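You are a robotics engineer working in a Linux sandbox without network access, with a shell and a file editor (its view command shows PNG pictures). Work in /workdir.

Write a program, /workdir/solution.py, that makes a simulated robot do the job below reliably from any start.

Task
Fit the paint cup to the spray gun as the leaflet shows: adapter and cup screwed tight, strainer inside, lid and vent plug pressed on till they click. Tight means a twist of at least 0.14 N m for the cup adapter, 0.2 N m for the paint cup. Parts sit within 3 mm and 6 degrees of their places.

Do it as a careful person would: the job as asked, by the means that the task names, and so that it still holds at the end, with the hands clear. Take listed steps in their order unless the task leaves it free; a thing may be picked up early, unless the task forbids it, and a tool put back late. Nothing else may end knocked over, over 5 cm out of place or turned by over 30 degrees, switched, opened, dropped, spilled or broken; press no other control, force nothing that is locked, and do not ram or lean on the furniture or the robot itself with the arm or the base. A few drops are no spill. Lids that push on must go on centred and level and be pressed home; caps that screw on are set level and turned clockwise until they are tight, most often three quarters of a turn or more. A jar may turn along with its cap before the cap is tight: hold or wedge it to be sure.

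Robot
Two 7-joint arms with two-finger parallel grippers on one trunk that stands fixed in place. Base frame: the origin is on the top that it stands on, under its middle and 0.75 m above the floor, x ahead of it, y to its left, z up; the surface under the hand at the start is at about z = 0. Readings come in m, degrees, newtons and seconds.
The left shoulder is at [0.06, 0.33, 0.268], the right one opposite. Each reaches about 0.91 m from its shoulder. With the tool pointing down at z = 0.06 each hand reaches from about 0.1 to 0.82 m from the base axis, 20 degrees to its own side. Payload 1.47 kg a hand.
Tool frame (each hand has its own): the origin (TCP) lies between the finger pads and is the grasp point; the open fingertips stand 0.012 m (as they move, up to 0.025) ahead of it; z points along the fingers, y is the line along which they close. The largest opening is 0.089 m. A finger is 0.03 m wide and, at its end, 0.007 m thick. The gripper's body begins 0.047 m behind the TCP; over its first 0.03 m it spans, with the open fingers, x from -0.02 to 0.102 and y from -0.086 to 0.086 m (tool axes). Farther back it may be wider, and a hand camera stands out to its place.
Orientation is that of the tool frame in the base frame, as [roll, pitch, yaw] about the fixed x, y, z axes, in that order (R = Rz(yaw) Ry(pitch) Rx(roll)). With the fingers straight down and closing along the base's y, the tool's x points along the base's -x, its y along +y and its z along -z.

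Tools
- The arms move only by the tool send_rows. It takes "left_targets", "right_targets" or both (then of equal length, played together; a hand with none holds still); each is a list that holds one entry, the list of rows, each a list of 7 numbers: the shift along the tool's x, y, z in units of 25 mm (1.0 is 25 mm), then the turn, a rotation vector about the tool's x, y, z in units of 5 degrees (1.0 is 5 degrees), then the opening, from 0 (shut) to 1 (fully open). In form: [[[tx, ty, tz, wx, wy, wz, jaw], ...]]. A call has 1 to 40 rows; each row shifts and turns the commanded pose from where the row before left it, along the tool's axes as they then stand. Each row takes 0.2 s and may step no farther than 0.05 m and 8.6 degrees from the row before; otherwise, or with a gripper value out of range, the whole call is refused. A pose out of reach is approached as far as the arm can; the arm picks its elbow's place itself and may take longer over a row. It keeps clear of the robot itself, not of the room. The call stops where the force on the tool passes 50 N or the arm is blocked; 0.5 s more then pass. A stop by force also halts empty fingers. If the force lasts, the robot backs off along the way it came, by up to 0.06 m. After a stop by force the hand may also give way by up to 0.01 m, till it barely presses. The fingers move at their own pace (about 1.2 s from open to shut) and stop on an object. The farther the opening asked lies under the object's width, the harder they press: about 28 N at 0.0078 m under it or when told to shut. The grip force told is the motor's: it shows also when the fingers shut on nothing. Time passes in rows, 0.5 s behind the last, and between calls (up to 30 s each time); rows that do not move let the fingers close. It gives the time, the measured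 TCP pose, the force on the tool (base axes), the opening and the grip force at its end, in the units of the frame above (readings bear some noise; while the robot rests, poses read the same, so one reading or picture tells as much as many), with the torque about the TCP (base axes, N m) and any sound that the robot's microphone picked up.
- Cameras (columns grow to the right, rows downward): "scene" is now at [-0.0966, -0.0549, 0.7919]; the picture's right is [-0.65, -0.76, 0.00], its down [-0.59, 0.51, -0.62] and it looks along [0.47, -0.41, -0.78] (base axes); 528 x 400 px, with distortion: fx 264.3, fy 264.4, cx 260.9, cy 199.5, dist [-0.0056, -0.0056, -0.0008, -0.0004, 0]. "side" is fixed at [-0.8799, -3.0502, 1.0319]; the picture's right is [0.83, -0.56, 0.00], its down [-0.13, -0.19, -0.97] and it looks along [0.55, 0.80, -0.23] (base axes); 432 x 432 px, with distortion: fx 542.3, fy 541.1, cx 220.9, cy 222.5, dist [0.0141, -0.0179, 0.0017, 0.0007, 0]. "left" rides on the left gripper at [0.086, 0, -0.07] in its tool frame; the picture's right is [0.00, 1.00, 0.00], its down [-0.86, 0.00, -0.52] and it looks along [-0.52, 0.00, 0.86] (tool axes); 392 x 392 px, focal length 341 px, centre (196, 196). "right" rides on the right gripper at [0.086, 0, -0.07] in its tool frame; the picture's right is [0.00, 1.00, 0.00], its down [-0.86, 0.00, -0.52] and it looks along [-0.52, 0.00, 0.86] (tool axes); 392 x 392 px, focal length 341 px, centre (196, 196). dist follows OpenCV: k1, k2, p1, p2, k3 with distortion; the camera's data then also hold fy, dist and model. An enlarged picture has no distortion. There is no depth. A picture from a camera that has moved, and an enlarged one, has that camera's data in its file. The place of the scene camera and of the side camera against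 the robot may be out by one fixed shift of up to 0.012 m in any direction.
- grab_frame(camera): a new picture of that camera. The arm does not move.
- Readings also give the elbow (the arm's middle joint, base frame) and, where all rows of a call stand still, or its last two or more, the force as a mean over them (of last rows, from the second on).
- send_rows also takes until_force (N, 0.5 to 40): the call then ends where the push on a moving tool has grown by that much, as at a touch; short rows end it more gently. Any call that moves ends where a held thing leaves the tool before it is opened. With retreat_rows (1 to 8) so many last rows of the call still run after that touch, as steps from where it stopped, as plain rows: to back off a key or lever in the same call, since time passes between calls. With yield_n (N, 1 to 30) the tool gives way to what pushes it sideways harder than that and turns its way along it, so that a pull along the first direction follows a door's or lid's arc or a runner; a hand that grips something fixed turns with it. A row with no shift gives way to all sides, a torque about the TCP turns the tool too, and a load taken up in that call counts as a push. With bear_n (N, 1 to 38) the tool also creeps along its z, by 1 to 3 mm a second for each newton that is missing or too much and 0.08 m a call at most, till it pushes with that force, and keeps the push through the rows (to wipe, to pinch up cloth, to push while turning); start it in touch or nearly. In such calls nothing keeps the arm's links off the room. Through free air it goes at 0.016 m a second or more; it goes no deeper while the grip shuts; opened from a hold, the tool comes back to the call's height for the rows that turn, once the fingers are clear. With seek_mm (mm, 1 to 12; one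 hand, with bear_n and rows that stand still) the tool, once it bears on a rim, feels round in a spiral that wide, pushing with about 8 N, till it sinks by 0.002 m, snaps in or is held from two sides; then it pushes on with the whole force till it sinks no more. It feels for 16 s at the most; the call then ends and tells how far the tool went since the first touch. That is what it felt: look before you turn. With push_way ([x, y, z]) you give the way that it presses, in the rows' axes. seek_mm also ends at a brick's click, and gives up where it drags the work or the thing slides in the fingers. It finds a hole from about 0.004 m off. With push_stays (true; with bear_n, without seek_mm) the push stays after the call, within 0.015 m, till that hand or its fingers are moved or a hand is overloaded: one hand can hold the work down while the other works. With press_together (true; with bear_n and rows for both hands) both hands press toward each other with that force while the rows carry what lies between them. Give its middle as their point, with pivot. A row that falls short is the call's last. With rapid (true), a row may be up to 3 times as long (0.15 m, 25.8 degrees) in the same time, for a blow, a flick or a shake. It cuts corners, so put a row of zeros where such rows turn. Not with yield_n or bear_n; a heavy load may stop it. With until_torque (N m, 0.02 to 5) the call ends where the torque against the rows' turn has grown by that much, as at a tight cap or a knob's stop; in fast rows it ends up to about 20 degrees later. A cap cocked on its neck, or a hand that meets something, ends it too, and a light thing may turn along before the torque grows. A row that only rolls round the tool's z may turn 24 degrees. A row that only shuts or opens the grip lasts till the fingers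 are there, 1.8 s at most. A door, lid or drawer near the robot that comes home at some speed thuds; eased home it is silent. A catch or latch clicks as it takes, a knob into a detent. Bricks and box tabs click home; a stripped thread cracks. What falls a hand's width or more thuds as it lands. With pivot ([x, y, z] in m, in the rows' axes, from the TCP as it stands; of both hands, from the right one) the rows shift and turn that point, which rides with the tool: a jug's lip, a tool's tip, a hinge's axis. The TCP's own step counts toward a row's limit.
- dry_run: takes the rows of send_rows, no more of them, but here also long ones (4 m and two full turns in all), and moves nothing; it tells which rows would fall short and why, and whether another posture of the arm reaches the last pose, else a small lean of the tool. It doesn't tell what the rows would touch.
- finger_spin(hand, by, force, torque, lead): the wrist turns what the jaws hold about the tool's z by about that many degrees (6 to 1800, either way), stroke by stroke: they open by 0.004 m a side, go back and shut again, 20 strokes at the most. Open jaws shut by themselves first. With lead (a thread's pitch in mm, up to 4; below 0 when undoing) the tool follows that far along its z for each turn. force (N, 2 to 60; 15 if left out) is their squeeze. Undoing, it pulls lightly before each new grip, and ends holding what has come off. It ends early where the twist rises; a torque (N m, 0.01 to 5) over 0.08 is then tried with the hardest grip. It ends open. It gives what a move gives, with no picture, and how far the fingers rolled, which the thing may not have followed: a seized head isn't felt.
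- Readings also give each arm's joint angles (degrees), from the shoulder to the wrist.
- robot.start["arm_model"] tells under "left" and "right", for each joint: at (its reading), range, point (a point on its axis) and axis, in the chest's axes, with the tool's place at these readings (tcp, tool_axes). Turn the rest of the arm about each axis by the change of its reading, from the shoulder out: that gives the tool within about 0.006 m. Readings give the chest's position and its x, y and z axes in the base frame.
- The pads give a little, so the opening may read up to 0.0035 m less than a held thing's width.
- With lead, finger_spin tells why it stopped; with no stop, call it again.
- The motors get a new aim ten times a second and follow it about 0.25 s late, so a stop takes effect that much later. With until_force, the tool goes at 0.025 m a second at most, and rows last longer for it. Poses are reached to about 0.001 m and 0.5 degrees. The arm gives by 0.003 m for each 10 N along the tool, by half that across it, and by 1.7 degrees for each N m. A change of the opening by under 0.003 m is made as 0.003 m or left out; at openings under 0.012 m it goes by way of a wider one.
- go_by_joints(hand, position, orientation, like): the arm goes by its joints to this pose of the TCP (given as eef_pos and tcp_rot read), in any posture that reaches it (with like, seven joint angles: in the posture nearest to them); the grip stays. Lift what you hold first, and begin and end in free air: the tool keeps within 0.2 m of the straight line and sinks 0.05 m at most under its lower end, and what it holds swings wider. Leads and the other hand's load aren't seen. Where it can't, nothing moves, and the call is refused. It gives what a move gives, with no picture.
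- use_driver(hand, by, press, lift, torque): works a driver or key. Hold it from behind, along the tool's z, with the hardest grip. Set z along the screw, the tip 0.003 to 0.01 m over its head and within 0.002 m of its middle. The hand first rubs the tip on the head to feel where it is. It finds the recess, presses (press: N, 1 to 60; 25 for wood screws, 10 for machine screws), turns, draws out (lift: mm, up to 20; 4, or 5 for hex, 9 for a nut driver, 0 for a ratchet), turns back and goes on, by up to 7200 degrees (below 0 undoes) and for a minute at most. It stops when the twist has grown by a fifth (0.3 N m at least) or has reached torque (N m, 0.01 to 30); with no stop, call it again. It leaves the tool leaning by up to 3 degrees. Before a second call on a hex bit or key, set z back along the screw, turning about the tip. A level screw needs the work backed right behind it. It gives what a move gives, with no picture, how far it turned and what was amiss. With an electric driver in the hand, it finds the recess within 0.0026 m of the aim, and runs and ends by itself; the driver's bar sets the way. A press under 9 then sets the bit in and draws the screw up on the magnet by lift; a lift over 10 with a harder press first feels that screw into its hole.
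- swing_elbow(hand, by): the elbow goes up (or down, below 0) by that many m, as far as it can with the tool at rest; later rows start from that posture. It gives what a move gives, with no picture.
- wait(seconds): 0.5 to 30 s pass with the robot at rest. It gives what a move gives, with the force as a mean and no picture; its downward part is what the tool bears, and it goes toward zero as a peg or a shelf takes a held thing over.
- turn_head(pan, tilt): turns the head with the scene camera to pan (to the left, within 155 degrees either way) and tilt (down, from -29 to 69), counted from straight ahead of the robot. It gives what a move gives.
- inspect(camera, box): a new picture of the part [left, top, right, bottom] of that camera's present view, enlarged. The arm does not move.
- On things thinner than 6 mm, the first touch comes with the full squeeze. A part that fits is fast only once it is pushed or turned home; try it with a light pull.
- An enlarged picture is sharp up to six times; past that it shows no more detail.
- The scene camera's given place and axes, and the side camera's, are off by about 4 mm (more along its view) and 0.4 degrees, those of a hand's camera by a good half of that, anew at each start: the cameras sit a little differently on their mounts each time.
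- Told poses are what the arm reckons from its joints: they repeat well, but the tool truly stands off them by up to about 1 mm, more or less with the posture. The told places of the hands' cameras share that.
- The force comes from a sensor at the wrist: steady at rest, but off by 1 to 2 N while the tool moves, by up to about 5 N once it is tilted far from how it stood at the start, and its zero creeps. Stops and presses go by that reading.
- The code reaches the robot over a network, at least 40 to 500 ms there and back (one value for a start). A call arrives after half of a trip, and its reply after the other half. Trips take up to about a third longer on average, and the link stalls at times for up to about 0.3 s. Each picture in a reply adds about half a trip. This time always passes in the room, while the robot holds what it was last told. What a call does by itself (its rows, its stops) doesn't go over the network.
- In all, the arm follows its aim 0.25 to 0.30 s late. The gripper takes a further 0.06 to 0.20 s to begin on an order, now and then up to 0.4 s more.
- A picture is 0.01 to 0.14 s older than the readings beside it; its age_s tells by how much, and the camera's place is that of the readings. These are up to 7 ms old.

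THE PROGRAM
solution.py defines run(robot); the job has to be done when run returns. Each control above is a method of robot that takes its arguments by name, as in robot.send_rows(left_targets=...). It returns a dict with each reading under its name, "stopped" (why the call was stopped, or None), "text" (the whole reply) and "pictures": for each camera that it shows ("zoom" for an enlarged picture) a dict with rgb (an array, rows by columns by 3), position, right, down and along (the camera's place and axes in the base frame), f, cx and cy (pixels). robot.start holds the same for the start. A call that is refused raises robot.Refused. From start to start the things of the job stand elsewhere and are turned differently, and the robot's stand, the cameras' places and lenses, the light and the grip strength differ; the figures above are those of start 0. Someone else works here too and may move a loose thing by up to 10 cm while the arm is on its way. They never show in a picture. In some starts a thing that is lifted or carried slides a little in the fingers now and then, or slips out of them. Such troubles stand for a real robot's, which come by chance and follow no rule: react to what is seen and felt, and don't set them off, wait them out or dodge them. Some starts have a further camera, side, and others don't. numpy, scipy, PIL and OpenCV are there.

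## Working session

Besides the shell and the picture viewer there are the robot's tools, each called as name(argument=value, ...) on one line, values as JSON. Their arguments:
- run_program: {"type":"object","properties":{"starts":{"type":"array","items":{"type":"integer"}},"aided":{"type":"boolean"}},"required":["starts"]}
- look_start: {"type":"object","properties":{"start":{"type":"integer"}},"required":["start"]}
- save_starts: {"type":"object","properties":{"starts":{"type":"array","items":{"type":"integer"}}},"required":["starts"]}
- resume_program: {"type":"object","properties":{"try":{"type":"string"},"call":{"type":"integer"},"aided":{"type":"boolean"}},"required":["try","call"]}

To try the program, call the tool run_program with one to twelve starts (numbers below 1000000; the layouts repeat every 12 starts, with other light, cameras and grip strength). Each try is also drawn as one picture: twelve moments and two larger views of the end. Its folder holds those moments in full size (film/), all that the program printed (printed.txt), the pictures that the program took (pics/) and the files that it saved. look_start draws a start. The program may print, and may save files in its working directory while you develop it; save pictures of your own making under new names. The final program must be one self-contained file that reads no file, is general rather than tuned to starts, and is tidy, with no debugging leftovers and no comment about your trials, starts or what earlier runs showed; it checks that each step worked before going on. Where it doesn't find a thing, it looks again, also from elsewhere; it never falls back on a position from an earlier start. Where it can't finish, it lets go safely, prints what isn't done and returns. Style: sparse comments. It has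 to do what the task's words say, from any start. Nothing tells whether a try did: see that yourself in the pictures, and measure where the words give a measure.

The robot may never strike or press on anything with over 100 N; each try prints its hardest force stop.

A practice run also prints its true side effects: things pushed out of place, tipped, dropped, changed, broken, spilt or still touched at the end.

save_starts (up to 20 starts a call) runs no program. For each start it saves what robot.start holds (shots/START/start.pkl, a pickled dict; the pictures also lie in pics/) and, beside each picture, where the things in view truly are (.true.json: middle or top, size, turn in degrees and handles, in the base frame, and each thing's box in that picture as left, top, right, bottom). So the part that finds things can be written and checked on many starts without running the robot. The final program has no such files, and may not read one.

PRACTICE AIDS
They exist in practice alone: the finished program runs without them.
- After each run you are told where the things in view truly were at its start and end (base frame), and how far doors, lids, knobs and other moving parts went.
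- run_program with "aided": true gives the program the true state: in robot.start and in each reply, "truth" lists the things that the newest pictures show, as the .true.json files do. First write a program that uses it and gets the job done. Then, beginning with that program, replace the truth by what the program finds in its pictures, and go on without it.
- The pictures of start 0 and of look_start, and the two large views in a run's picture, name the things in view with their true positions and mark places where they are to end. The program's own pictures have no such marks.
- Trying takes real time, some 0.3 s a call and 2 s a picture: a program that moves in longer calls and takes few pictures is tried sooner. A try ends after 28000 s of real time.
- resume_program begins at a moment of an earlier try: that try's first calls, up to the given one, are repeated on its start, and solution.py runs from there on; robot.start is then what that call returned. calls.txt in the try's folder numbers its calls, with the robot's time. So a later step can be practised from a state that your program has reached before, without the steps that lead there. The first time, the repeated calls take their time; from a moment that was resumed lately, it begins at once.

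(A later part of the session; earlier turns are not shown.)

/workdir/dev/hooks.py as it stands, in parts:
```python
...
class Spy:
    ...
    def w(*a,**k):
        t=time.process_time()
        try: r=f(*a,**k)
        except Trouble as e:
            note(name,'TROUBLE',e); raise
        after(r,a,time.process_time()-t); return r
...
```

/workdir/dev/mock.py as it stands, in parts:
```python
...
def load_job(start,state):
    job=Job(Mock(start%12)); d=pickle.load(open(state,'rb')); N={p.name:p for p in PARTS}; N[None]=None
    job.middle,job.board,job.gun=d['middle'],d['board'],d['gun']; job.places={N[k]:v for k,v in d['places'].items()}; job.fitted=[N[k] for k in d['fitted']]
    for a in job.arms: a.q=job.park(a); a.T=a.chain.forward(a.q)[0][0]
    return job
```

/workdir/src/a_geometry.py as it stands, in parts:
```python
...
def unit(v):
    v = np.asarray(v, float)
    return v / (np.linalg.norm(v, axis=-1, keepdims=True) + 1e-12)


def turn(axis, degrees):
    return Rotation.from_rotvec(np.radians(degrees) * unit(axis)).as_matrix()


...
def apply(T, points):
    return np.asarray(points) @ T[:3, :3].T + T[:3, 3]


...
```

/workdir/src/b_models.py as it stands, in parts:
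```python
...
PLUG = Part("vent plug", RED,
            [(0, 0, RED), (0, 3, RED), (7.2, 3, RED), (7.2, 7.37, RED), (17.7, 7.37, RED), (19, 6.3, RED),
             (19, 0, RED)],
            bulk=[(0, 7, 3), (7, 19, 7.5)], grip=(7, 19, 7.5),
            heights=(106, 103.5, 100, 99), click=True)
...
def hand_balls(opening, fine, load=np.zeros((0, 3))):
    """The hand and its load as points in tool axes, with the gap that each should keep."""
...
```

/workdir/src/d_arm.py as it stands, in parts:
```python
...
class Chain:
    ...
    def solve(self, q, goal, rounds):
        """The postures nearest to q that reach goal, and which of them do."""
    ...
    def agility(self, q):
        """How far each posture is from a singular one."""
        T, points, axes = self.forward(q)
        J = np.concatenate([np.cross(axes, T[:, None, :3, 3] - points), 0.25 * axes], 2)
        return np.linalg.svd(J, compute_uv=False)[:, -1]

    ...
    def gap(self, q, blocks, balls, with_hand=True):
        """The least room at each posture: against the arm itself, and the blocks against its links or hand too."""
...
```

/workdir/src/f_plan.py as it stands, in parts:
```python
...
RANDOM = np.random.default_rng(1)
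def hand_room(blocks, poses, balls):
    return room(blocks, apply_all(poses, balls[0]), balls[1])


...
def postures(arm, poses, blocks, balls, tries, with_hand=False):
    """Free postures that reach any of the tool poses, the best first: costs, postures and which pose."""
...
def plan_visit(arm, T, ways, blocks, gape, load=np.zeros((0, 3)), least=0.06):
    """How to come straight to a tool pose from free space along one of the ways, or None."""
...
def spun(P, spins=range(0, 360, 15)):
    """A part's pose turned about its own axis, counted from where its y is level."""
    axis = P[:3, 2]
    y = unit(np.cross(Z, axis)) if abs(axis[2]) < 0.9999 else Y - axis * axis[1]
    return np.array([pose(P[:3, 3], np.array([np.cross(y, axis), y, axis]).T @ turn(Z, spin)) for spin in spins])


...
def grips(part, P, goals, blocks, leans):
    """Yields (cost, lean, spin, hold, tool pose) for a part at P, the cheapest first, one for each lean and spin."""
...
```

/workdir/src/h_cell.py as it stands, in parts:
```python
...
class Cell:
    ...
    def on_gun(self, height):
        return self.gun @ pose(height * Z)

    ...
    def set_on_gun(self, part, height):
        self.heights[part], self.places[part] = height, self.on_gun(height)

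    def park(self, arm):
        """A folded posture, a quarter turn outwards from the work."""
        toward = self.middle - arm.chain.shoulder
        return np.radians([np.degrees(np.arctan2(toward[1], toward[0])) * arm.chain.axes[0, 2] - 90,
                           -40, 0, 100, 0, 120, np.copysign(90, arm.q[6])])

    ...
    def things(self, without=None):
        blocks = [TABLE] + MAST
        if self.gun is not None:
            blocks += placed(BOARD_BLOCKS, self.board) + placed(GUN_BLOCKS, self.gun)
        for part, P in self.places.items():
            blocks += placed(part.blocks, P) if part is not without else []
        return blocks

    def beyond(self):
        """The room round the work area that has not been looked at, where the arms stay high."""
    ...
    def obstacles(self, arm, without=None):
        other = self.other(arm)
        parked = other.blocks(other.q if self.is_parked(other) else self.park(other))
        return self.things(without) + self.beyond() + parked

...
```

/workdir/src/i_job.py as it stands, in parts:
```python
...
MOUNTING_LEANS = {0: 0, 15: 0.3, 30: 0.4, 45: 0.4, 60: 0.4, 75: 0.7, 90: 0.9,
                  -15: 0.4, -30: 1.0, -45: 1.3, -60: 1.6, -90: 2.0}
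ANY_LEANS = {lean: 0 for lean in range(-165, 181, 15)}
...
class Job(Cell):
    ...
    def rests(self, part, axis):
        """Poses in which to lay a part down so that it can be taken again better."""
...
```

```bash
cd /workdir && cat src/i_job.py
```

```text
# ---------------------------------------------------------------- the job

MOUNTING_LEANS = {0: 0, 15: 0.3, 30: 0.4, 45: 0.4, 60: 0.4, 75: 0.7, 90: 0.9,
                  -15: 0.4, -30: 1.0, -45: 1.3, -60: 1.6, -90: 2.0}
ANY_LEANS = {lean: 0 for lean in range(-165, 181, 15)}
THREAD = 1.5
TRIES = 6


class Job(Cell):
    """Takes the parts one by one and fits them."""

    def __init__(self, robot):
        super().__init__(robot)
        self.missed, self.clicks = [], 0

    def holder(self):
        return next((arm for arm in self.arms if arm.part), None)

    @contextlib.contextmanager
    def visiting(self, visit):
        """Whatever happens close to things, the hand leaves them the way it came."""
        arm, way = visit.arm, unit(visit.far[:3, 3] - visit.T[:3, 3])
        try:
            yield way
        finally:
            left = (visit.far[:3, 3] - arm.T[:3, 3]) @ way
            if left > 0.03:
                arm.move(shifted(arm.T, 0.022 * way), step=0.006)
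            left = (visit.far[:3, 3] - arm.T[:3, 3]) @ way
            if left > 3 * MM:
                arm.reach(shifted(arm.T, left * way), within=3 * MM)

    # ---- looking

    def sight(self, arm, part, P, spread, blocks, axes=np.eye(3)):
        view = arm.look(apply(P, part.shape.middle), 1.15 * max(part.shape.height, part.width) + 0.02).hide(blocks)
        return best_fit(part.shape, [view], P, spread, axes)

    def stack(self):
        """What the next part goes onto, as one shape in the gun's frame."""
        shown = self.fitted[-2:] if self.fitted[-1:] == [STRAINER] else self.fitted[-1:]
        if not shown:
            return INLET
        return Turned([(z + part.seat / MM, r, key) for part in shown for z, r, key in part.profile],
                      shown[0].shape.spacing / MM)

    def sight_stack(self, arm):
        """Looks where the top of the gun's stack truly stands, and tells how far that is from where it was."""
        shape, before = self.stack(), self.gun
        blocks = placed(GUN_BLOCKS[:6], self.gun) + arm.load()
        view = arm.look(apply(self.gun, (shape.height - 0.008) * Z), 2.2 * shape.radius + 0.02).hide(blocks)
        fit = best_fit(shape, [view], self.gun, [3, 3, 0.3, 0.2, 0.2, 0.01])
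        if fit.share < 0.4:
            raise Trouble("the gun is not where it was")
        self.set_gun(pose(apply(fit.T, shape.height * Z), self.gun[:3, :3]))
        return apart(before, self.gun)[0]

    def sight_load(self, arm):
        """Looks how the part sits between the fingers, and tells how far that is from how it sat."""
        part, P = arm.part, arm.T @ arm.hold
        fit = self.sight(arm, part, P, [1.5, 0.3, 1.5, 0.3, 3, 0.3], self.things(), arm.T[:3, :3])
        if fit.share < 0.4:
            fit = best_fit(part.shape, fit.views, P, [6, 0.3, 6, 0.3, 15, 0.3], arm.T[:3, :3])
        if fit.share < 0.35:
            raise Trouble(f"the {part.name} is not in the hand as it should be")
        arm.hold = inverse(arm.T) @ fit.T
        return apart(P, fit.T)[0]

    # ---- taking and laying down

    def plan(self, part, goals, leans):
        def penalty(arm, lean, spin):
            return 0.5 * self.is_parked(arm) + 0.7 * sum(
                miss[:2] == (part, arm) and abs(miss[2] - lean) < 20 and abs(miss[3] - spin) < 20
                for miss in self.missed)

        P = self.places[part]
        blocks = self.things(part) + self.beyond() + sum((arm.chain.stand for arm in self.arms), [])
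        obstacles = {arm: self.obstacles(arm, part) for arm in self.arms}
        return plan_grasp(part, P, goals, blocks, obstacles, leans, self.is_seated(P), penalty)

    def pick(self, part, grasp):
        arm, T, P = grasp.pick.arm, grasp.pick.T, self.places[part]
        self.ready(arm)
        arm.jaws(grasp.gape)
        self.travel(arm, grasp.pick.q)
        del self.places[part]
        with self.visiting(grasp.pick) as way:
            arm.reach(shifted(T, 0.045 * way), until_force=8)
            fit = self.sight(arm, part, P, [3, 3, 1, 2, 2, 5], self.things())
            if fit.length > part.width:
                if fit.share < 0.42 or apart(fit.T, P)[0] > 8 * MM:
                    raise Trouble(f"the {part.name} is not where it was")
                T, P = fit.T @ inverse(P) @ T, fit.T
            self.missed.append((part, arm, *grasp.lean))
            arm.reach(shifted(T, 0.025 * way), within=0.7 * MM, until_force=6)
            arm.reach(T, step=0.004, until_force=6)
            hold = inverse(arm.T) @ P
            arm.jaws(0)
            if abs(arm.opening + MM - part.width) > 3 * MM:
                arm.jaws(grasp.gape)
                raise Trouble(f"the fingers did not close on the {part.name}")
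            axes = swing(hold[:3, 2], hold[:3, 2] * [1, 0, 1]) @ hold[:3, :3]
            arm.part = part
            arm.hold = pose((apply(hold, part.grip.mean() * Z) - part.grip.mean() * axes[:, 2]) * [1, 0, 1], axes)
        self.sight_load(arm)
        return arm

    def rests(self, part, axis):
        """Poses in which to lay a part down so that it can be taken again better."""
        if part is LID and axis[2] < 0:
            return spun(self.on_gun(LID.entry + LID.grip[1]) @ pose(axes=DOWN))
        points = apply(self.board, grid(np.zeros(3), 0.12)[::8, ::8].reshape(-1, 3) * [1.1, 0.5, 0])
        tall = [block for block in self.things(part) if block is not TABLE and block.T[2, 3] > BOARD_TOP]
        free = np.min([block.distance(points + z * Z) for block in tall + self.arms[0].chain.stand
                       for z in (0.005, 0.1)], 0)
        spots = []
        for _ in range(2):
            spots.append(points[free.argmax()])
            free[np.linalg.norm(points - spots[-1], axis=1) < 0.09] = -1
        lying = [np.eye(3)] if part is LID else [turn(Z, yaw) @ turn(Y, 90) for yaw in range(0, 360, 45)]
        return np.vstack([spun(lowered(part, pose(spot + 0.07 * Z - axes @ part.shape.middle, axes), self.supports()),
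                               range(0, 360, 30 if part is LID else 180)) for spot in spots for axes in lying])

    def lay(self, arm, goals):
        """Lays the held part down at one of the goals."""
        part = arm.part
        put = plan_put(arm, part, arm.hold, goals, self.obstacles(arm), part.width + 0.01)
        if not put:
            raise Trouble(f"there is no place to lay the {part.name} down")
        self.travel(arm, put.q)
        with self.visiting(put):
            arm.reach(shifted(put.T, 0.012 * Z), until_force=6)
            arm.move(shifted(put.T, -0.006 * Z), step=0.002, until_force=3)
            arm.part, self.places[part] = None, arm.T @ arm.hold
            arm.jaws(part.width + 0.01)

    def fetch(self, part):
        """Takes the part so that it can be mounted, laying it down in between if need be."""
        for _ in range(3):
            grasp = self.plan(part, spun(self.on_gun(part.rest)), MOUNTING_LEANS)
            if grasp:
                return self.pick(part, grasp)
            goals = self.rests(part, self.places[part][:3, 2])
            grasp = self.plan(part, goals, ANY_LEANS)
            if not grasp:
                break
            self.lay(self.pick(part, grasp), goals)
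            P = self.places[part]
            if P[2, 3] < 0.1:
                P = self.examine(part, apply(P, part.grip.mean() * Z))
            if P is None:
                raise Trouble(f"the {part.name} has rolled away")
            self.places[part] = P
        raise Trouble(f"the {part.name} cannot be taken where it lies")

    # ---- mounting

    def bring(self, arm):
        """Carries the held part to above its place, and sights that place on the way."""
        part, shape = arm.part, self.stack()
        ring = np.array([shape.r[shape.z == shape.height].max() * heading(a) for a in range(0, 360, 30)])
        for _ in range(3):
            blocks, lift = self.obstacles(arm), part.entry - part.rest + 0.012
            put = plan_put(arm, part, arm.hold, spun(self.on_gun(part.rest)), blocks, part.width + 0.01, lift + 0.035)
            if not put:
                self.lay(arm, self.rests(part, Z))
                raise Trouble(f"the {part.name} cannot be brought to its place as it was held")
            points = apply(self.on_gun(shape.height), ring)
            vantage = plan_vantage(arm, shifted(put.T, lift * Z), put.q, points, blocks)
            if vantage is None:
                self.face(arm, points, 0.27, SLANTS[1:], self.fitted[-1] if self.fitted else None)
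            else:
                self.travel(arm, vantage)
            if self.sight_stack(arm) < 5 * MM:
                if vantage is None:
                    self.travel(arm, put.q)
                self.sight_load(arm)
                return put
        raise Trouble("the gun does not stand still")

    def aim(self, arm, T, height):
        """The tool pose nearest to T that holds the part upright at this height on the gun."""
        P = T @ arm.hold
        return pose(apply(self.gun, height * Z), swing(P[:3, 2], Z) @ P[:3, :3]) @ inverse(arm.hold)

    def insert(self, arm):
        """Lowers the held part into its place and lets go of it there."""
        part, put = arm.part, self.bring(arm)

        def height():
            return (inverse(self.gun) @ arm.T @ arm.hold)[2, 3]

        with self.visiting(put):
            arm.reach(self.aim(arm, put.T, part.entry + 0.012), within=3 * MM, until_force=8)
            for attempt in range(4):
                for _ in range(3):
                    arm.reach(self.aim(arm, put.T, part.entry + 0.006), within=0.5 * MM)
                    if self.sight_load(arm) < 0.8 * MM:
                        break
                arm.reach(self.aim(arm, put.T, part.entry + 0.004), within=0.5 * MM)
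                reply = arm.move(self.aim(arm, put.T, part.rest - 0.008), step=0.002, until_force=3)
                if part.rest + 1.5 * MM < height() < part.entry - MM:
                    reply = arm.move(self.aim(arm, put.T, part.rest - 0.008), step=0.002, until_force=5)
                if attempt and height() > part.inside:
                    arm.send([np.zeros(6)] * 3, bear_n=6, seek_mm=2 + attempt, push_way=(-arm.T[2, :3]).tolist())
                if not reply["stopped"] or height() < part.rest - 0.005:
                    raise Trouble("the gun is not where it was")
                if height() < part.inside:
                    break
                arm.move(shifted(arm.T, (part.entry + 0.006 - height()) * Z), step=0.005)
            else:
                raise Trouble(f"the {part.name} does not go in")
            arm.part = None
            self.set_on_gun(part, part.rest)
            arm.jaws(part.width + 0.01)

    def check_on_gun(self, arm, part, height):
        """Makes sure that the part stands upright on the gun at about this height, and notes where."""
        P = self.on_gun(height)
        fit = self.sight(arm, part, P, [2, 2, 0.5, 2, 2, 0.01], self.things(part))
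        if fit.share < 0.4 or angle(fit.T[:3, 2], Z) > 6 or apart(fit.T, P)[0] > 4 * MM:
            raise Trouble(f"the {part.name} does not sit right")
        self.set_gun(shifted(self.gun, apply(fit.T, part.shape.middle) - apply(P, part.shape.middle)))

    def screw(self, arm, part):
        """Turns the part between the fingers until it is tight."""
        rolled, due = 0, (self.heights[part] - part.seat) / MM / THREAD * 360
        while rolled < due + 720:
            reply = arm.call("finger_spin", hand=arm.side, by=max(due + 120 - rolled, 240), force=15,
                             torque=1.45 * part.twist, lead=THREAD)
            arm.gape, rolled = arm.opening, rolled + max(abs(reply["fingers rolled"]), 60)
            if "torque asked" not in (reply["stopped"] or ""):
                continue
            if rolled > due - 600:
                return
            arm.call("finger_spin", hand=arm.side, by=-rolled - 90, force=30, lead=-THREAD)
            arm.jaws(part.width + 0.012)
            raise Trouble(f"the {part.name} jammed before it was down")
        raise Trouble(f"the {part.name} does not get tight")

    def press(self, arm, part, T):
        """Feels for the part's top, and presses it until it clicks if it is one that does."""
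        arm.reach(shifted(T, 0.008 * Z), until_force=6)
        if not arm.move(shifted(T, -0.008 * Z), step=0.002, until_force=3)["stopped"] or apart(arm.T, T)[0] > 3 * MM:
            raise Trouble(f"the top of the {part.name} is not where it should be")
        for force in (14, 22, 30, 38) if part.click else ():
            drift = (T[:3, 3] - arm.T[:3, 3]) @ arm.T[:3, :3] * [1, 1, 0] / 0.025
            arm.send([[*drift, 0, 0, 0]] + [np.zeros(6)] * 7, bear_n=force)
            if self.has_clicked():
                return
        if part.click:
            arm.send([[0, 0, 0.04, 0, 0, 0]] * 3, bear_n=38)
            if not self.has_clicked():
                raise Trouble(f"the {part.name} did not click")

    def has_clicked(self):
        return sum(arm.clicks for arm in self.arms) > self.clicks

    def fasten(self, part):
        """Screws or presses home the part that rests loose on the gun."""
        if part.twist:
            gape, reach = part.width + 0.012, part.grip[1] - min(0.7 * np.ptp(part.grip), 0.03)
            hold = pose((tip_of(part.width) + reach) * Z, DOWN)
        else:
            gape, hold = 0.0, pose((tip_of(0) + part.shape.height) * Z, DOWN)
        for arm in sorted(self.arms, key=self.is_parked):
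            visit = plan_put(arm, part, hold, spun(self.places[part]), self.obstacles(arm, part), gape, 0.07)
            if visit:
                break
        else:
            raise Trouble(f"the {part.name} cannot be reached from above")
        self.ready(arm)
        self.travel(arm, visit.q)
        arm.jaws(max(gape, 0.04))
        self.check_on_gun(arm, part, self.heights[part])
        arm.jaws(gape)
        with self.visiting(visit):
            T = pose(self.places[part][:3, 3], (visit.T @ hold)[:3, :3]) @ inverse(hold)
            if part.twist:
                arm.reach(shifted(T, 0.04 * Z), within=0.7 * MM, until_force=6)
                arm.reach(T, step=0.005, until_force=6)
                self.screw(arm, part)
            else:
                self.press(arm, part, T)
        arm.jaws(max(gape, 0.04))
        self.check_on_gun(arm, part, part.seat)
        self.set_on_gun(part, part.seat)
        self.fitted.append(part)

    # ---- the whole job

    def take_stock(self, part, may_be_on_gun):
        """Looks afresh where the gun and the loose parts are."""
        arm = self.holder()
        views = self.survey()
        if not arm:
            self.heights.pop(part, None)
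            self.places.pop(part, None)
            if not (may_be_on_gun and self.find_on_gun(part)):
                self.locate(part, views)
        for later in PARTS[PARTS.index(part) + 1:]:
            if later not in self.places or colouring(later, self.places[later], views)[0] < 0.15:
                with contextlib.suppress(Trouble):
                    self.locate(later, views)

    def mount(self, part):
        """Fits one part, starting afresh from what is seen whenever a step fails."""
        self.clicks, was_held, failures = sum(arm.clicks for arm in self.arms), False, 0
        while part not in self.fitted:
            try:
                if self.holder() and failures % 2 == 0:
                    self.lay(self.holder(), self.rests(part, Z))
                if failures or part not in self.places:
                    self.take_stock(part, was_held)
                if part not in self.heights:
                    arm = self.holder() or self.fetch(part)
                    was_held = True
                    self.insert(arm)
                self.fasten(part)
            except Trouble as trouble:
                failures += 1
                if failures == TRIES:
                    raise
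                print(f"Looking again: {trouble}.")

    def withdraw(self):
        """Lays down whatever is still held, and takes the hands clear."""
        if self.holder():
            with contextlib.suppress(Trouble):
                self.lay(self.holder(), self.rests(self.holder().part, Z))
        for arm in self.arms:
            if not self.is_parked(arm):
                with contextlib.suppress(Trouble):
                    self.travel(arm)


def run(robot):
    job = Job(robot)
    try:
        job.find_work_area()
        for part in PARTS:
            job.mount(part)
        print("The adapter, strainer, cup, lid and vent plug are fitted.")
    except Trouble as trouble:
        left = ", ".join(part.name for part in PARTS if part not in job.fitted)
        print(f"Stopped, as {trouble}. Not fitted: {left}.")
    if job.middle is not None:
        job.withdraw()
```

```bash
cd /workdir && cat dev/hooks.py dev/show.py dev/sheet.py dev/mock.py dev/t13.py dev/build.py
```

```text
# ---- dev hooks
import time, pickle, traceback, os
np.set_printoptions(precision=2,suppress=True,linewidth=200)
LOG=open('log.txt','w'); T0=time.time(); NCALL=[0]; NPIC=[0]; TRUTH={}
def note(*a):
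    print(f'[{NCALL[0]} {time.time()-T0:.0f}s]',*a,file=LOG); LOG.flush()
def pp(T): return f"{T[:3,3]*1000} z{T[:3,2]}"
class Spy:
    def __init__(s,r): s._r=r; s.start=r.start; s.Refused=r.Refused; s.full=open('full.txt','w')
    def __getattr__(s,name):
        def f(**kw):
            short={k:(v if not k.endswith('targets') else (len(v[0]),np.sum(v[0],0)[:6]*[25,25,25,5,5,5],round(v[0][0][6],3))) for k,v in kw.items()}
            try: r=getattr(s._r,name)(**kw)
            except s._r.Refused as e:
                note('REFUSED',name,e,np.round(kw.get('like',0))); raise
            NCALL[0]+=1
            print(f'--- {NCALL[0]} {name} {short}\n'+r['text'],file=s.full); s.full.flush()
            for t in r.get('truth') or []: TRUTH[t['name']]=t
            if r.get('stopped') and not(kw.get('until_force') in(3,5) and 'as much as' in r['stopped']): note(name,'stopped:',r['stopped'][:110])
            for k in r:
                if 'sound' in k or 'heard' in k: note(name,k,r[k])
            if name=='go_by_joints':
                e=np.array(r[kw['hand']+'_joint angles'])-kw['like']
                if np.abs(e).max()>6: note('joint miss',e)
            return r
        return f
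def draw(fit,i,gamma=0.75):
    v=fit.views[i]; im=(255*(v.rgb[:,:,::-1]/255.)**gamma).astype('u1').copy()
    o=fit.outline(i)
    for (u,w),k in zip(o[4],o[2]):
        cv2.circle(im,(int(round(u*16)),int(round(w*16))),10,(0,255,0) if k else (255,0,255),-1,cv2.LINE_AA,4)
    return im
def show(tag,fit,T=None):
    os.makedirs('fits',exist_ok=True); NPIC[0]+=1
    cv2.imwrite(f'fits/{NPIC[0]:02d}_{tag}.jpg',np.hstack([draw(fit,i) for i in range(len(fit.views))]))
    note('fit',NPIC[0],tag,f'share {fit.share:.2f}',np.array(fit.shares),pp(fit.T),'moved',fit.moved[:3]*1000,np.degrees(fit.moved[3:6]))
def wrap(owner,name,after):
    g=owner if isinstance(owner,dict) else None
    f=g[name] if g is not None else getattr(owner,name)
    def w(*a,**k):
        t=time.process_time()
        try: r=f(*a,**k)
        except Trouble as e:
            note(name,'TROUBLE',e); raise
        after(r,a,time.process_time()-t); return r
    if g is not None: g[name]=w
    else: setattr(owner,name,w)
G=globals()
def _id(r,a,t):
    show('id_'+a[0].name[-4:].strip(),r); note('   colour',colouring(a[0],r.T,a[1]),'spot',a[2]*1000,'centre',apply(r.T,a[0].shape.middle)*1000,'tilt',round(angle(r.T[:3,2],Z),1),f'{t:.1f}s')
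    os.makedirs('data',exist_ok=True); pickle.dump((a[0].name,[(dict(rgb=v.rgb,f=v.f,cx=v.centre[0]+.5,cy=v.centre[1]+.5),v.T,v.white,v.front[::4,::4]) for v in a[1]],a[2],[(b.T,b.half) for b in a[3]]),open(f'data/id{NPIC[0]:02d}.pkl','wb'))
wrap(G,'identify',_id)
wrap(G,'find_board',lambda r,a,t:note('board',None if r is None else pp(r),f'{t:.1f}s'))
wrap(G,'find_gun',lambda r,a,t:note('gun',None if r is None else (r[:3,3]*1000,r[:3,0]),f'{t:.1f}s'))
wrap(G,'plan_grasp',lambda r,a,t:note('grasp',None if r is None else f'{r.cost:.2f} {r.pick.arm.side} {r.lean} hold {r.hold[:3,3]*1000} gape {r.gape*1000:.0f} pick {r.pick.cost:.2f} {pp(r.pick.T)} {np.degrees(r.pick.q).round()} put {r.put.cost:.2f} z{r.put.T[:3,2]}',f'{t:.1f}s'))
wrap(Chain,'route',lambda r,a,t:t>2 and note('route',len(r),f'{t:.1f}s'))
wrap(Arm,'calibrate',lambda r,a,t:note('calibrated',a[0].side,(inverse(CAMERA)@a[0].mount)[:3,3]*1000))
wrap(Arm,'follow',lambda r,a,t:0)
wrap(Arm,'reach',lambda r,a,t:0)
wrap(Cell,'face',lambda r,a,t:0)
_balance=View.balance
def _b(s,w): s.white=np.array(w); _balance(s,w)
View.balance=_b
_run=run
def run(robot):
    try: _run(Spy(robot))
    except Exception:
        note(traceback.format_exc()); print('CRASH',traceback.format_exc()[-200:])
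    note('end')
import sys,inspect
def _bf(r,a,t):
    fr=[f.function for f in inspect.stack(0)[2:6]]; tag=[f for f in fr if f not in('sight','w')][0]
    show(tag,r); nm=[p.name for p in PARTS if p.shape is a[0]]
    if nm and nm[0] in TRUTH: note('    centre',apply(r.T,a[0].middle)*1000,'tilt',round(angle(r.T[:3,2],Z),1),'truth',np.array(TRUTH[nm[0]]['centre'])*1000,TRUTH[nm[0]]['tilt'])
    os.makedirs('data',exist_ok=True)
    pickle.dump(dict(tag=tag,name=nm[0] if nm else None,profile=list(zip(a[0].z/MM,a[0].r/MM,a[0].colours)),views=[(dict(rgb=v.rgb,f=v.f,cx=v.centre[0]+.5,cy=v.centre[1]+.5),v.T,v.white,v.front[::4,::4].astype('f2')) for v in a[1]],T=a[2],spread=a[3],axes=a[4] if len(a)>4 else np.eye(3),fit=r.T,truth=dict(TRUTH)),open(f'data/f{NPIC[0]:02d}.pkl','wb'))
wrap(G,'best_fit',_bf)
wrap(G,'plan_vantage',lambda r,a,t:note('vantage',None if r is None else (a[0].chain.forward(r)[0][0][:3,3]-a[1][:3,3])*1000))
for _n in ('pick','lay','insert','fasten','bring','screw','press','sight_load','sight_stack','check_on_gun','locate','survey','fetch'):
    wrap(Job,_n,lambda r,a,t,_n=_n:_n in('pick','lay','insert','fasten') and note('== done',_n,*[x.name for x in a if isinstance(x,Part)]))
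JOB=[None]; _init=Job.__init__
def _i(s,r): _init(s,r); JOB[0]=s
Job.__init__=_i
_call=Arm.call
def _c(s,name,**k):
    r=_call(s,name,**k); j=JOB[0]
    if name=='finger_spin': note('spin',k['by'],'rolled',r.get('fingers rolled'),'strokes',r.get('strokes'),s.T[:3,3]*1000,s.torque)
    elif j and j.gun is not None and (k.get('until_force') in(3,5) or 'bear_n' in k):
        w=(inverse(j.gun)@s.T@s.hold)[:3,3] if s.part else apply(inverse(j.gun)@s.T,tip_of(s.opening)*Z)
        note('touch',{a:b for a,b in k.items() if a in('bear_n','seek_mm')},'load' if s.part else 'tip',w*1000,'F',s.force,'M',s.torque)
        if 'seek_mm' in k: tail(r)
    return r
Arm.call=_c
for _n in ('mount','take_stock'):
    wrap(Job,_n,lambda r,a,t:save(a[0],f's{NCALL[0]}.pkl'))
wrap(G,'plan_put',lambda r,a,t:t>1.5 and note('put',r and round(r.cost,2),f'{t:.1f}s'))
def state(a,tag=''): note(tag,'T',a.T[:3,3]*1000,'F',a.force,'M',a.torque,'open',round(a.opening*1000,1))
def tail(r): note('   text:',' | '.join(l for l in r['text'].split('\n') if not l.startswith(('left_','right_','chest','head pan','left joints','right joints'))))
def save(job,name='state.pkl'):
    pickle.dump(dict(middle=job.middle,board=job.board,gun=job.gun,places={p.name:P for p,P in job.places.items()},fitted=[p.name for p in job.fitted],heights={p.name:h for p,h in job.heights.items()},arms={a.side:(a.mount,a.white,a.calibrated,a.gape,a.part and a.part.name,a.hold) for a in job.arms}),open(name,'wb')); note('saved',name)
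def restore(robot,name):
    d=pickle.load(open(name,'rb')); job=Job(robot); N={p.name:p for p in PARTS}; N[None]=None
    job.middle,job.board,job.gun=d['middle'],d['board'],d['gun']; job.places={N[k]:v for k,v in d['places'].items()}; job.fitted=[N[k] for k in d['fitted']]; job.heights={N[k]:v for k,v in d.get('heights',{}).items()}
    for a in job.arms:
        a.mount,a.white,a.calibrated,a.gape,p,a.hold=d['arms'][a.side]; a.part=N[p]; a.settled=False
    return job
def truth(*names): note('truth',[(n,TRUTH[n]['centre'],TRUTH[n]['yaw'],TRUTH[n]['tilt']) for n in names if n in TRUTH])
import sys,glob,re
pat=sys.argv[2] if len(sys.argv)>2 else '.'
for d in sorted(glob.glob(f'/workdir/runs/{sys.argv[1]}*')):
    print('=====',d.split('/')[-1])
    for l in open(d+'/log.txt'):
        if re.search(pat,l): print(re.sub(r'\s+',' ',l.replace('[ ','['))[:230])
import cv2,glob,sys,numpy as np
d=sys.argv[1]; d=sorted(glob.glob(f'/workdir/runs/{d}*'))[-1] if '/' not in d else d
ims=[]
for n in sys.argv[2:]:
    f=(glob.glob(f'{d}/fits/{int(n):02d}_*') if n.isdigit() else glob.glob(f'{d}/{n}'))[0]; im=cv2.imread(f)
    if n.isdigit(): parts=np.hsplit(im,im.shape[1]//392)
    else: parts=[cv2.resize(im,(392,392),interpolation=cv2.INTER_AREA)]
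    for p in parts:
        p=p.copy(); cv2.putText(p,n[-14:],(4,16),0,.55,(0,0,255),1); ims.append(p)
c=min(4,len(ims)); ims+=[ims[0]*0]*(-len(ims)%c)
cv2.imwrite('/workdir/dev/a.png',np.vstack([np.hstack(ims[i:i+c]) for i in range(0,len(ims),c)]))
exec(open('/workdir/dev/lib.py').read())
class Mock:
    class Refused(Exception): pass
    def __init__(s,i):
        s.start=pickle.load(open(f'/workdir/shots/{i}/start.pkl','rb')); s.r={k:v for k,v in s.start.items() if k.startswith(('left_','right_'))}; s.r.update(stopped=None,text=''); s.n=0
    def go_by_joints(s,hand,position,orientation,like):
        s.n+=1; s.r.update({hand+'_eef_pos':position,hand+'_tcp_rot':orientation,hand+'_joint angles':like}); return dict(s.r)
    def wait(s,seconds): return dict(s.r)
def load_job(start,state):
    job=Job(Mock(start%12)); d=pickle.load(open(state,'rb')); N={p.name:p for p in PARTS}; N[None]=None
    job.middle,job.board,job.gun=d['middle'],d['board'],d['gun']; job.places={N[k]:v for k,v in d['places'].items()}; job.fitted=[N[k] for k in d['fitted']]
    for a in job.arms: a.q=job.park(a); a.T=a.chain.forward(a.q)[0][0]
    return job
exec(open('/workdir/dev/mock.py').read())
def d(r): return r and f'{r.cost:.2f} {r.pick.arm.side} lean {r.lean[0]} spin {r.lean[1]} hold {r.hold[:3,3]*1000} gape {r.gape*1000:.0f} pick {r.pick.cost:.2f} tilt {angle(r.pick.T[:3,2],-Z):.0f} {np.degrees(r.pick.q).round()} put {r.put.cost:.2f}'
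for f in sys.argv[1:]:
  for run in sorted(glob.glob(f'runs/{f}*')):
    n=int(run.split('start')[1]); st=sorted(glob.glob(run+'/s*.pkl'),key=lambda s:int(s.split('/s')[-1][:-4]))[0]
    job=load_job(n,st); print('==',run)
    for part in PARTS:
        if part not in job.places: print('missing',part.name); continue
        t=time.time(); g=job.plan(part,spun(job.on_gun(part.rest)),MOUNTING_LEANS); print(part.name[-7:],round(angle(job.places[part][:3,2],Z)),d(g),f'{time.time()-t:.1f}s')
        if not g:
            t=time.time(); g=job.plan(part,job.rests(part,job.places[part][:3,2]),ANY_LEANS); print('   relay',d(g),f'{time.time()-t:.1f}s')
        job.fitted.append(part); job.set_on_gun(part,part.seat)
import glob,sys
src=''.join(open(f).read() for f in sorted(glob.glob('/workdir/src/[a-z]_*.py'))).rstrip()+'\n'
for extra in sys.argv[1:]: src+='\n\n'+open(f'/workdir/dev/{extra}.py').read()
open('/workdir/solution.py','w').write(src); compile(src,'solution.py','exec'); print(len(src.splitlines()),'lines')
```

```bash
cd /workdir && python dev/show.py 019_start4 . | tail -40; python dev/show.py 019_start10 . | tail -70
```

```text
[461 717s] joint miss [-11.26 -0.79 7.35 0.65 4.51 -1.25 -7.73] 
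[461 717s] follow TROUBLE the right arm left its way (None) 
[461 717s] pick TROUBLE the right arm left its way (None) 
[461 717s] fetch TROUBLE the right arm left its way (None) 
[464 720s] joint miss [-1.12 0.12 1.49 -1.52 -5.05 -0.91 6.08] 
[471 725s] board [267.63 -301.35 8.14] z[0. 0. 1.] 0.3s 
[478 730s] board [267.45 -301.56 8.17] z[0. -0. 1.] 0.3s 
[478 731s] gun (array([335.58, -273.48, 176.01]), array([-0.15, -0.99, 0. ])) 1.0s 
[490 744s] fit 39 id_plug share 0.74 [0.78 0.71] [205.69 -314.56 15.42] z[-0.97 0.22 -0.01] moved [0.48 -0.88 -0.19] [-0.01 -0.71 -12.89] 
[490 744s] colour [0.99] spot [194.95 -311.56 13.5 ] centre [196.43 -312.44 15.3 ] tilt 90.7 0.6s 
[490 744s] saved s490.pkl 
[490 745s] grasp None 0.4s 
[490 745s] grasp None 0.6s 
[490 745s] fetch TROUBLE the vent plug cannot be taken where it lies 
[495 750s] board [267.68 -301.29 8.18] z[0. 0. 1.] 0.3s 
[502 756s] board [267.44 -301.47 8.2 ] z[0. -0. 1.] 0.3s 
[502 757s] gun (array([335.61, -273.35, 176. ]), array([-0.16, -0.99, 0. ])) 1.0s 
[508 765s] route 5 2.4s 
[517 775s] joint miss [8.92 0.28 -8.78 0.05 -0.46 -0.21 0.52] 
[519 777s] fit 40 id_plug share 0.72 [0.67 0.77] [205.56 -314.7 15.06] z[-0.97 0.22 0.02] moved [0.35 -1.11 -0.29] [ 0.05 1.07 -12.87] 
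[519 777s] colour [0.99] spot [194.94 -311.47 13.5 ] centre [196.3 -312.58 15.24] tilt 89.0 0.6s 
[519 777s] saved s519.pkl 
[519 777s] grasp None 0.2s 
[519 778s] grasp None 0.7s 
[519 778s] fetch TROUBLE the vent plug cannot be taken where it lies 
[523 782s] board [266.55 -302.16 8.2 ] z[-0. -0. 1.] 0.3s 
[531 789s] board [266.53 -302.16 8.22] z[0. -0. 1.] 0.3s 
[531 790s] gun (array([334.65, -274.22, 176.01]), array([-0.15, -0.99, -0. ])) 1.0s 
[533 792s] joint miss [9.27 -0.05 -9.25 0. -0.41 -0.03 0.35] 
[535 796s] route 7 2.3s 
[549 812s] fit 41 id_plug share 0.73 [0.75 0.7 ] [205.36 -314.65 14.89] z[-0.97 0.23 -0.01] moved [-0.95 1.43 -0.76] [-0.25 -0.52 16.75] 
[549 812s] colour [0.98] spot [194.03 -312.16 13.5 ] centre [196.11 -312.47 14.78] tilt 90.6 0.6s 
[549 812s] saved s549.pkl 
[549 812s] grasp None 0.4s 
[549 813s] grasp None 0.6s 
[549 813s] fetch TROUBLE the vent plug cannot be taken where it lies 
[549 813s] mount TROUBLE the vent plug cannot be taken where it lies 
[551 817s] joint miss [-8.04 -0.04 7.95 -0.14 0.14 0.06 0.03] 
[553 819s] joint miss [6.2 1.2 -6.01 0.25 0.27 -0.68 -0.88] 
[559 825s] end 
===== 019_start10
[16 12s] calibrated right [-0.56 -1.94 -1.56] 
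[22 16s] board [149.68 -69.8 7.98] z[0. 0. 1.] 0.3s 
[32 25s] board [148.87 -69.98 7.95] z[0. 0. 1.] 0.3s 
[32 26s] gun (array([179.81, -45.01, 175.98]), array([-0., -1., -0.])) 0.9s 
[43 37s] fit 1 id_pter share 0.74 [0.91 0.61] [ 35.91 -139.55 35.65] z[0.03 0.01 -1. ] moved [-2.52 -1.86 3.06] [0.77 -1.58 -0. ] 
[43 37s] colour [0.85] spot [ 36.37 -137.48 18.4 ] centre [ 36.36 -139.33 19.36] tilt 178.2 1.0s 
[43 43s] route 5 5.1s 
[60 62s] fit 2 id_iner share 0.85 [0.85 0.84] [82.45 89.62 2.8 ] z[0.01 0.99 0.12] moved [-1.19 1.47 -1.93] [6.76 -0. -0.79] 
[60 62s] colour [0.95] spot [83.87 115.02 11.5 ] centre [82.69 106.25 4.77] tilt 83.2 0.6s 
[69 71s] fit 3 id_cup share 0.82 [0.8 0.83] [183.22 -302.92 29.02] z[0.99 -0.1 -0. ] moved [-3.39 -4.79 0.77] [0.14 0.23 24.09] 
[69 71s] colour [0.95] spot [241.37 -312.48 34. ] centre [224.94 -307.24 28.82] tilt 90.3 1.0s 
[69 74s] route 6 2.5s 
[79 89s] route 5 5.4s 
[92 104s] fit 4 id_lid share 0.82 [0.83 0.82] [ 86.76 -228.81 6.4 ] z[-0.02 -0.22 0.98] moved [0.21 2.02 -1.74] [12.7 -1.38 -0. ] 
[92 104s] colour [0.99] spot [ 86.37 -229.98 14. ] centre [ 86.58 -230.46 13.71] tilt 12.8 0.8s 
[103 115s] fit 5 id_plug share 0.73 [0.67 0.8 ] [108.18 -38.16 15.27] z[-0.74 0.68 -0.01] moved [0.55 1.26 -0.11] [-0.5 -0.29 17.53] 
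[103 115s] colour [0.96] spot [98.87 -29.98 13.5 ] centre [101.17 -31.74 15.17] tilt 90.6 0.6s 
[103 115s] saved s103.pkl 
[103 115s] grasp None 0.1s 
[103 118s] grasp 3.80 right (np.int64(150), np.int64(10)) hold [-13.6 0. 8.54] gape 39 pick 0.50 [ 20.55 -136.55 33.19] z[0.49 -0.09 -0.87] [130. -22. -4. 163. -24. 63. -27.] put 2.35 z[0.61 0.61 -0.5 ] 2.4s 
[112 128s] fit 6 pick share 0.05 [0.05] [ 32.38 -139.48 31.74] z[0.01 -0. -1. ] moved [-3.78 -0.19 -0.86] [-0.13 -0.69 -0. ] 
[112 128s] centre [ 32.57 -139.52 15.44] tilt 179.3 truth [-30. -138. 17.] 180 
[113 128s] pick TROUBLE the cup adapter is not where it was 
[113 128s] fetch TROUBLE the cup adapter is not where it was 
[122 136s] board [149.33 -70.4 7.93] z[0. -0. 1.] 0.3s 
[131 143s] board [149.34 -70.46 7.9 ] z[0. -0. 1.] 0.4s 
[131 145s] gun (array([180.37, -45.58, 175.99]), array([0., -1., -0.])) 1.3s 
[143 162s] fit 7 id_pter share 0.73 [0.6 0.9] [-30.21 -138.2 35.02] z[0.02 0.02 -1. ] moved [-1.68 -2.48 2.43] [0.92 -1.28 -0. ] 
[143 162s] colour [0.85] spot [-30.66 -137.96 18.4 ] centre [-29.84 -137.94 18.73] tilt 178.4 1.3s 
[143 162s] saved s143.pkl 
[143 162s] grasp None 0.1s 
[143 168s] grasp 4.18 right (np.int64(150), np.int64(10)) hold [-13.6 0. 8.54] gape 39 pick 0.19 [-45.65 -135.15 33.19] z[0.49 -0.09 -0.87] [114. -13. 23. 155. -13. 63. -26.] put 3.03 z[0.87 -0. -0.5 ] 5.6s 
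[150 179s] fit 8 pick share 0.61 [0.61] [-28.7 -138.02 31.75] z[0.01 -0. -1. ] moved [1.29 -0.13 -0.85] [-0.17 -0.52 -0. ] 
[150 179s] centre [-28.55 -138.07 15.45] tilt 179.5 truth [-30. -138. 17.] 180 
[157 189s] fit 9 sight_load share 0.67 [0.67] [-44.83 -134.67 91.17] z[0.02 -0.01 -1. ] moved [0.19 0.12 -0.95] [-0.08 -0.93 0.04] 
[157 189s] centre [-44.43 -134.81 74.87] tilt 178.5 truth [-45. -135. 75.] 180 
[157 189s] == done pick cup adapter 
[157 189s] lay TROUBLE there is no place to lay the cup adapter down 
[157 189s] fetch TROUBLE there is no place to lay the cup adapter down 
[157 189s] lay TROUBLE there is no place to lay the cup adapter down 
[157 196s] route 6 6.7s 
[182 239s] calibrated left [-0.84 -2.24 1.6 ] 
[186 243s] board [149.04 -69.34 7.9 ] z[-0. -0. 1.] 0.3s 
[193 253s] joint miss [-7.98 0.26 8.14 -0.34 -0.45 0.32 0.42] 
[195 256s] board [148.94 -69.3 7.92] z[-0. -0. 1.] 0.4s 
[195 257s] gun (array([179.65, -44.58, 176.02]), array([-0., -1., -0.])) 1.2s 
[195 257s] saved s195.pkl 
[195 257s] lay TROUBLE there is no place to lay the cup adapter down 
[195 257s] bring TROUBLE there is no place to lay the cup adapter down 
[195 257s] insert TROUBLE there is no place to lay the cup adapter down 
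[195 257s] lay TROUBLE there is no place to lay the cup adapter down 
[199 265s] board [148.93 -69.12 7.92] z[-0. -0. 1.] 0.3s 
[206 274s] joint miss [-8.97 0.15 9.07 -0.08 -0.09 0.05 0.06] 
[208 276s] board [148.8 -69.22 7.94] z[-0. -0. 1.] 0.4s 
[208 278s] gun (array([179.54, -44.5 , 176.01]), array([-0., -1., -0.])) 1.2s 
[208 278s] saved s208.pkl 
[208 278s] lay TROUBLE there is no place to lay the cup adapter down 
[208 278s] bring TROUBLE there is no place to lay the cup adapter down 
[208 278s] insert TROUBLE there is no place to lay the cup adapter down 
[208 278s] mount TROUBLE there is no place to lay the cup adapter down 
[208 278s] lay TROUBLE there is no place to lay the cup adapter down 
[212 288s] end 
```

```bash
cd /workdir && cat dev/lib.py; ls runs/019_start4 runs/019_start10; cat runs/019_start4/printed.txt
```

```text
import glob,pickle,sys,json,time
for _f in sorted(glob.glob('/workdir/src/[a-z]_*.py')): exec(compile(open(_f).read(),_f,'exec'))
np.set_printoptions(precision=2,suppress=True,linewidth=200)
def rpy(r): return Rotation.from_euler('xyz', r, degrees=True).as_matrix()
def draw(fit,i,gamma=0.75,scale=1):
    v=fit.views[i]; im=(255*(v.rgb[:,:,::-1]/255.)**gamma).astype('u1').copy()
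    if scale!=1: im=cv2.resize(im,None,fx=scale,fy=scale,interpolation=cv2.INTER_CUBIC)
    o=fit.outline(i)
    for (u,w),k in zip(o[4],o[2]):
        cv2.circle(im,(int(round(((u+.5)*scale-.5)*16)),int(round(((w+.5)*scale-.5)*16))),10,(0,255,0) if k else (255,0,255),-1,cv2.LINE_AA,4)
    return im
def sheet(ims,cols,name='/workdir/dev/a.png',size=None):
    if size: ims=[cv2.resize(i,(size,size),interpolation=cv2.INTER_AREA) for i in ims]
    ims=list(ims)+[np.zeros_like(ims[0])]*(-len(ims)%cols)
    cv2.imwrite(name,np.vstack([np.hstack(ims[i:i+cols]) for i in range(0,len(ims),cols)]))
runs/019_start10:
calls.txt
data
film
film.png
fits
full.txt
log.txt
pics
printed.txt
s103.pkl
s143.pkl
s195.pkl
s208.pkl
solution.py

runs/019_start4:
calls.txt
data
film
film.png
fits
full.txt
log.txt
pics
printed.txt
s152.pkl
s218.pkl
s248.pkl
s294.pkl
s371.pkl
s414.pkl
s440.pkl
s490.pkl
s519.pkl
s549.pkl
s82.pkl
solution.py
Looking again: the paint cup is not where it was.
Looking again: the right arm left its way (None).
Looking again: the vent plug cannot be taken where it lies.
Looking again: the right arm left its way (None).
Looking again: the vent plug cannot be taken where it lies.
Looking again: the vent plug cannot be taken where it lies.
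Stopped, as the vent plug cannot be taken where it lies. Not fitted: vent plug.
```

```bash
cd /workdir && python dev/show.py 019_start4 'grasp|TROUBLE|id_plug|done' | head -32; cat > dev/t14.py <<'E'
exec(open('/workdir/dev/mock.py').read())
job=load_job(4,'runs/019_start4/s490.pkl')
for p in job.fitted: job.set_on_gun(p,p.seat)
part=PLUG;P=job.places[part]
blocks = job.things(part) + job.beyond() + sum((arm.chain.stand for arm in job.arms), [])
for goals,leans in ((spun(job.on_gun(part.rest)),MOUNTING_LEANS),(job.rests(part,P[:3,2]),ANY_LEANS)):
  print('--')
  for g in grips(part,P,goals,blocks,leans):
    print(round(g[0],2),g[1],g[2],g[3][:3,3]*1000,g[4][:3,2],hand_room(blocks,g[4],hand_balls(part.width+.007,True))*1000)
    for arm in job.arms:
        ob=job.obstacles(arm,part)
        c,q,_=postures(arm,g[4][None],ob,hand_balls(part.width+.007,False),40)
        T=g[4];ways = [unit(Z - T[:3, 2]), Z] + [T[:3, :3] @ turn(Y, a) @ -Z for a in (0, -25, 25, -50, 50)]
        v=plan_visit(arm,T,[w for w in ways if w[2]>.3],ob,part.width+.007,apply(g[3],part.skin))
        print('    ',arm.side,len(c),np.degrees(q[:1]).round(),v and v.cost)
E
python dev/t14.py
```

```text
===== 019_start4
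[82 93s] fit 5 id_plug share 0.76 [0.75 0.77] [205.43 -313.83 14.63] z[-0.97 0.23 -0.01] moved [0.35 0.4 -0.86] [ 0. -0.76 -13.09] 
[82 94s] grasp 2.89 right (np.int64(90), np.int64(180)) hold [-27.2 0. 16.39] gape 39 pick 0.60 [277.33 -162.29 36.58] z[-0. 0. -1.] [94. -48. -61. 162. -50. 58. -52.] put 0.89 z[0.5 -0.87 -0. ] 0.3s 
[102 119s] == done pick cup adapter 
[129 161s] == done insert 
[152 284s] == done fasten cup adapter 
[152 285s] grasp 1.71 right (np.int64(0), np.int64(210)) hold [-0. 0. 47.39] gape 25 pick 0.67 [224.13 -233.96 54.43] z[0. 0. -1.] [120. -52. -61. 159. 130. -63. -111.] put 0.84 z[0. 0. -1.] 0.7s 
[178 311s] == done pick paint strainer 
[205 355s] == done insert 
[218 372s] == done fasten paint strainer 
[218 373s] grasp 1.10 right (np.int64(60), np.int64(180)) hold [-66.16 0. 49.61] gape 70 pick 0.25 [289.39 -473.42 45.99] z[-0.07 0.5 -0.87] [-39. -5. -8. 145. 18. 66. 24.] put 0.20 z[-0.22 0.84 -0.5 ] 0.3s 
[227 380s] pick TROUBLE the paint cup is not where it was 
[227 380s] fetch TROUBLE the paint cup is not where it was 
[248 401s] grasp 1.13 right (np.int64(60), np.int64(180)) hold [-57.76 0. 43.61] gape 70 pick 0.15 [281.34 -464.22 45.03] z[-0.07 0.5 -0.87] [-22. -8. -25. 147. 15. 65. 26.] put 0.34 z[-0.87 -0. -0.5 ] 0.2s 
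[261 415s] == done pick paint cup 
[280 441s] == done insert 
[294 534s] == done fasten paint cup 
[294 538s] grasp 4.07 right (np.int64(-15), np.int64(160)) hold [12.69 0. 23.76] gape 75 pick 0.78 [176.07 -374.28 34.27] z[-0.24 0.09 -0.97] [ 67. 42. -108. 158. -142. -59. 123.] put 1.11 z[0.22 0.13 -0.97] 3.9s 
[322 562s] == done pick cup lid 
[357 609s] == done insert 
[371 630s] == done fasten cup lid 
[371 630s] grasp None 0.4s 
[371 631s] grasp 8.35 right (np.int64(-90), np.int64(350)) hold [10.2 0. 22.48] gape 22 pick 2.69 [194.61 -315.32 37.5 ] z[0.04 0.17 -0.98] [-13. -32. -5. 161. -171. -52. 170.] put 4.06 z[-0. -0. -1.] 0.8s 
[382 644s] follow TROUBLE the right arm left its way (None) 
[383 645s] follow TROUBLE the right arm left its way (None) 
[384 646s] follow TROUBLE the right arm left its way (None) 
[384 646s] pick TROUBLE the right arm left its way (None) 
[384 646s] fetch TROUBLE the right arm left its way (None) 
[414 674s] fit 37 id_plug share 0.81 [0.77 0.85] [205.46 -314.65 14.73] z[-0.97 0.22 0.03] moved [0.28 -1.06 -0.38] [ 0. 1.98 -12.78] 
[414 674s] grasp None 0.2s 
[414 675s] grasp None 0.4s 
[414 675s] fetch TROUBLE the vent plug cannot be taken where it lies 
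--
2.68 -90 0 [24.2   0.   20.48] [-0.  0. -1.] 2.1392334925775933
     right 1 [[  77.  -24.  -47.  172.  143.  -29. -102.]] None
     left 0 [] None
3.73 -90 350 [24.2   0.   22.48] [ 0.04  0.17 -0.98] 1.0513916917607715
     right 0 [] None
     left 0 [] None
3.73 -90 10 [24.2   0.   22.48] [-0.04 -0.17 -0.98] 1.0513065292223613
     right 0 [] None
     left 0 [] None
--
0.44 -90 0 [13.    0.   20.48] [-0.  0. -1.] 2.1392349567160287
     right 0 [] None
     left 0 [] None
1.39 -90 350 [10.2   0.   22.48] [ 0.04  0.17 -0.98] 1.0514008426257435
     right 0 [] None
     left 0 [] None
1.39 -90 10 [13.    0.   22.48] [-0.04 -0.17 -0.98] 1.051307993360762
     right 0 [] None
     left 0 [] None
1.5 -75 0 [-1.44  0.   23.84] [ 0.25 -0.06 -0.97] 1.7744300856318345
     right 0 [] None
     left 0 [] None
2.04 90 190 [-1.8   0.   22.48] [-0.04 -0.17 -0.98] 0.525944367302255
     right 1 [[121. -43. -80. 170. 117. -54. 115.]] None
     left 0 [] None
1.99 120 180 [-22.46   0.    13.98] [-0.49  0.11 -0.87] 0.34003730489741696
     right 0 [] None
     left 0 [] None
```

```bash
cd /workdir && cat > dev/t14.py <<'E'
exec(open('/workdir/dev/mock.py').read())
job=load_job(4,'runs/019_start4/s490.pkl')
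for p in job.fitted: job.set_on_gun(p,p.seat)
part=PLUG;P=job.places[part]
print(np.degrees(job.arms[0].chain.limits).T, np.degrees(job.park(job.arms[0])))
blocks = job.things(part) + job.beyond() + sum((arm.chain.stand for arm in job.arms), [])
for g in grips(part,P,job.rests(part,P[:3,2]),blocks,ANY_LEANS):
    if g[2] not in(0,180): continue
    print(round(g[0],2),g[1],g[2],g[3][:3,3]*1000,g[4][:3,2])
    for arm in job.arms:
        ch=arm.chain
        seeds = RANDOM.uniform([-2.6, -1.2, -2, 0.5, -2, -0.5, -3], [2.6, 1.2, 2, 3, 2, 2.5, 3], (400, 7))
        q,ok=ch.solve(seeds,g[4],40); q=q[ok]
        if not len(q): print('  none'); continue
        b=hand_balls(part.width+.007,False)
        g0=ch.gap(q,[],b,False);g1=ch.gap(q,job.things(part),b,False);g2=ch.gap(q,job.obstacles(arm,part),b,False)
        print('   ',arm.side,len(q),'self',(g0>.002).sum(),g0.max().round(3),'things',(g1>.002).sum(),g1.max().round(3),'all',(g2>.002).sum(),g2.max().round(3),np.degrees(q[g2.argmax()]).round(),ch.agility(q[g2.argmax()]))
E
python dev/t14.py
```

```text
[[-175. -116. -175.   -3. -175.  -95. -175.]
 [ 175.  118.  175.  181.  175.  178.  175.]] [-82.2 -40.    0.  100.    0.  120.   90. ]
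0.44 -90 0 [13.    0.   20.48] [-0.  0. -1.]
    right 10 self 5 0.024 things 2 0.017 all 2 0.017 [ 109.   29. -123.  172. -133.  -34.  133.] [0.06]
    left 244 self 244 0.05 things 160 0.05 all 0 -0.047 [-135. -112.  -55.   73. -124.  113.   91.] [0.08]
1.5 -75 0 [-1.44  0.   23.84] [ 0.25 -0.06 -0.97]
    right 13 self 0 -0.005 things 0 -0.005 all 0 -0.005 [  -6.  -28.   20.  176. -171.  -17. -162.] [0.05]
    left 229 self 229 0.05 things 150 0.05 all 0 -0.075 [ -57. -112.   63.   80.  108.   98.   38.] [0.09]
1.99 120 180 [-22.46   0.    13.98] [-0.49  0.11 -0.87]
    right 229 self 220 0.05 things 0 -0.008 all 0 -0.008 [-112.  114.   88.  161.  -69.  123. -104.] [0.09]
    left 187 self 187 0.05 things 0 -0.035 all 0 -0.035 [  84.   82.  -64.   33.   84.  106. -137.] [0.02]
```

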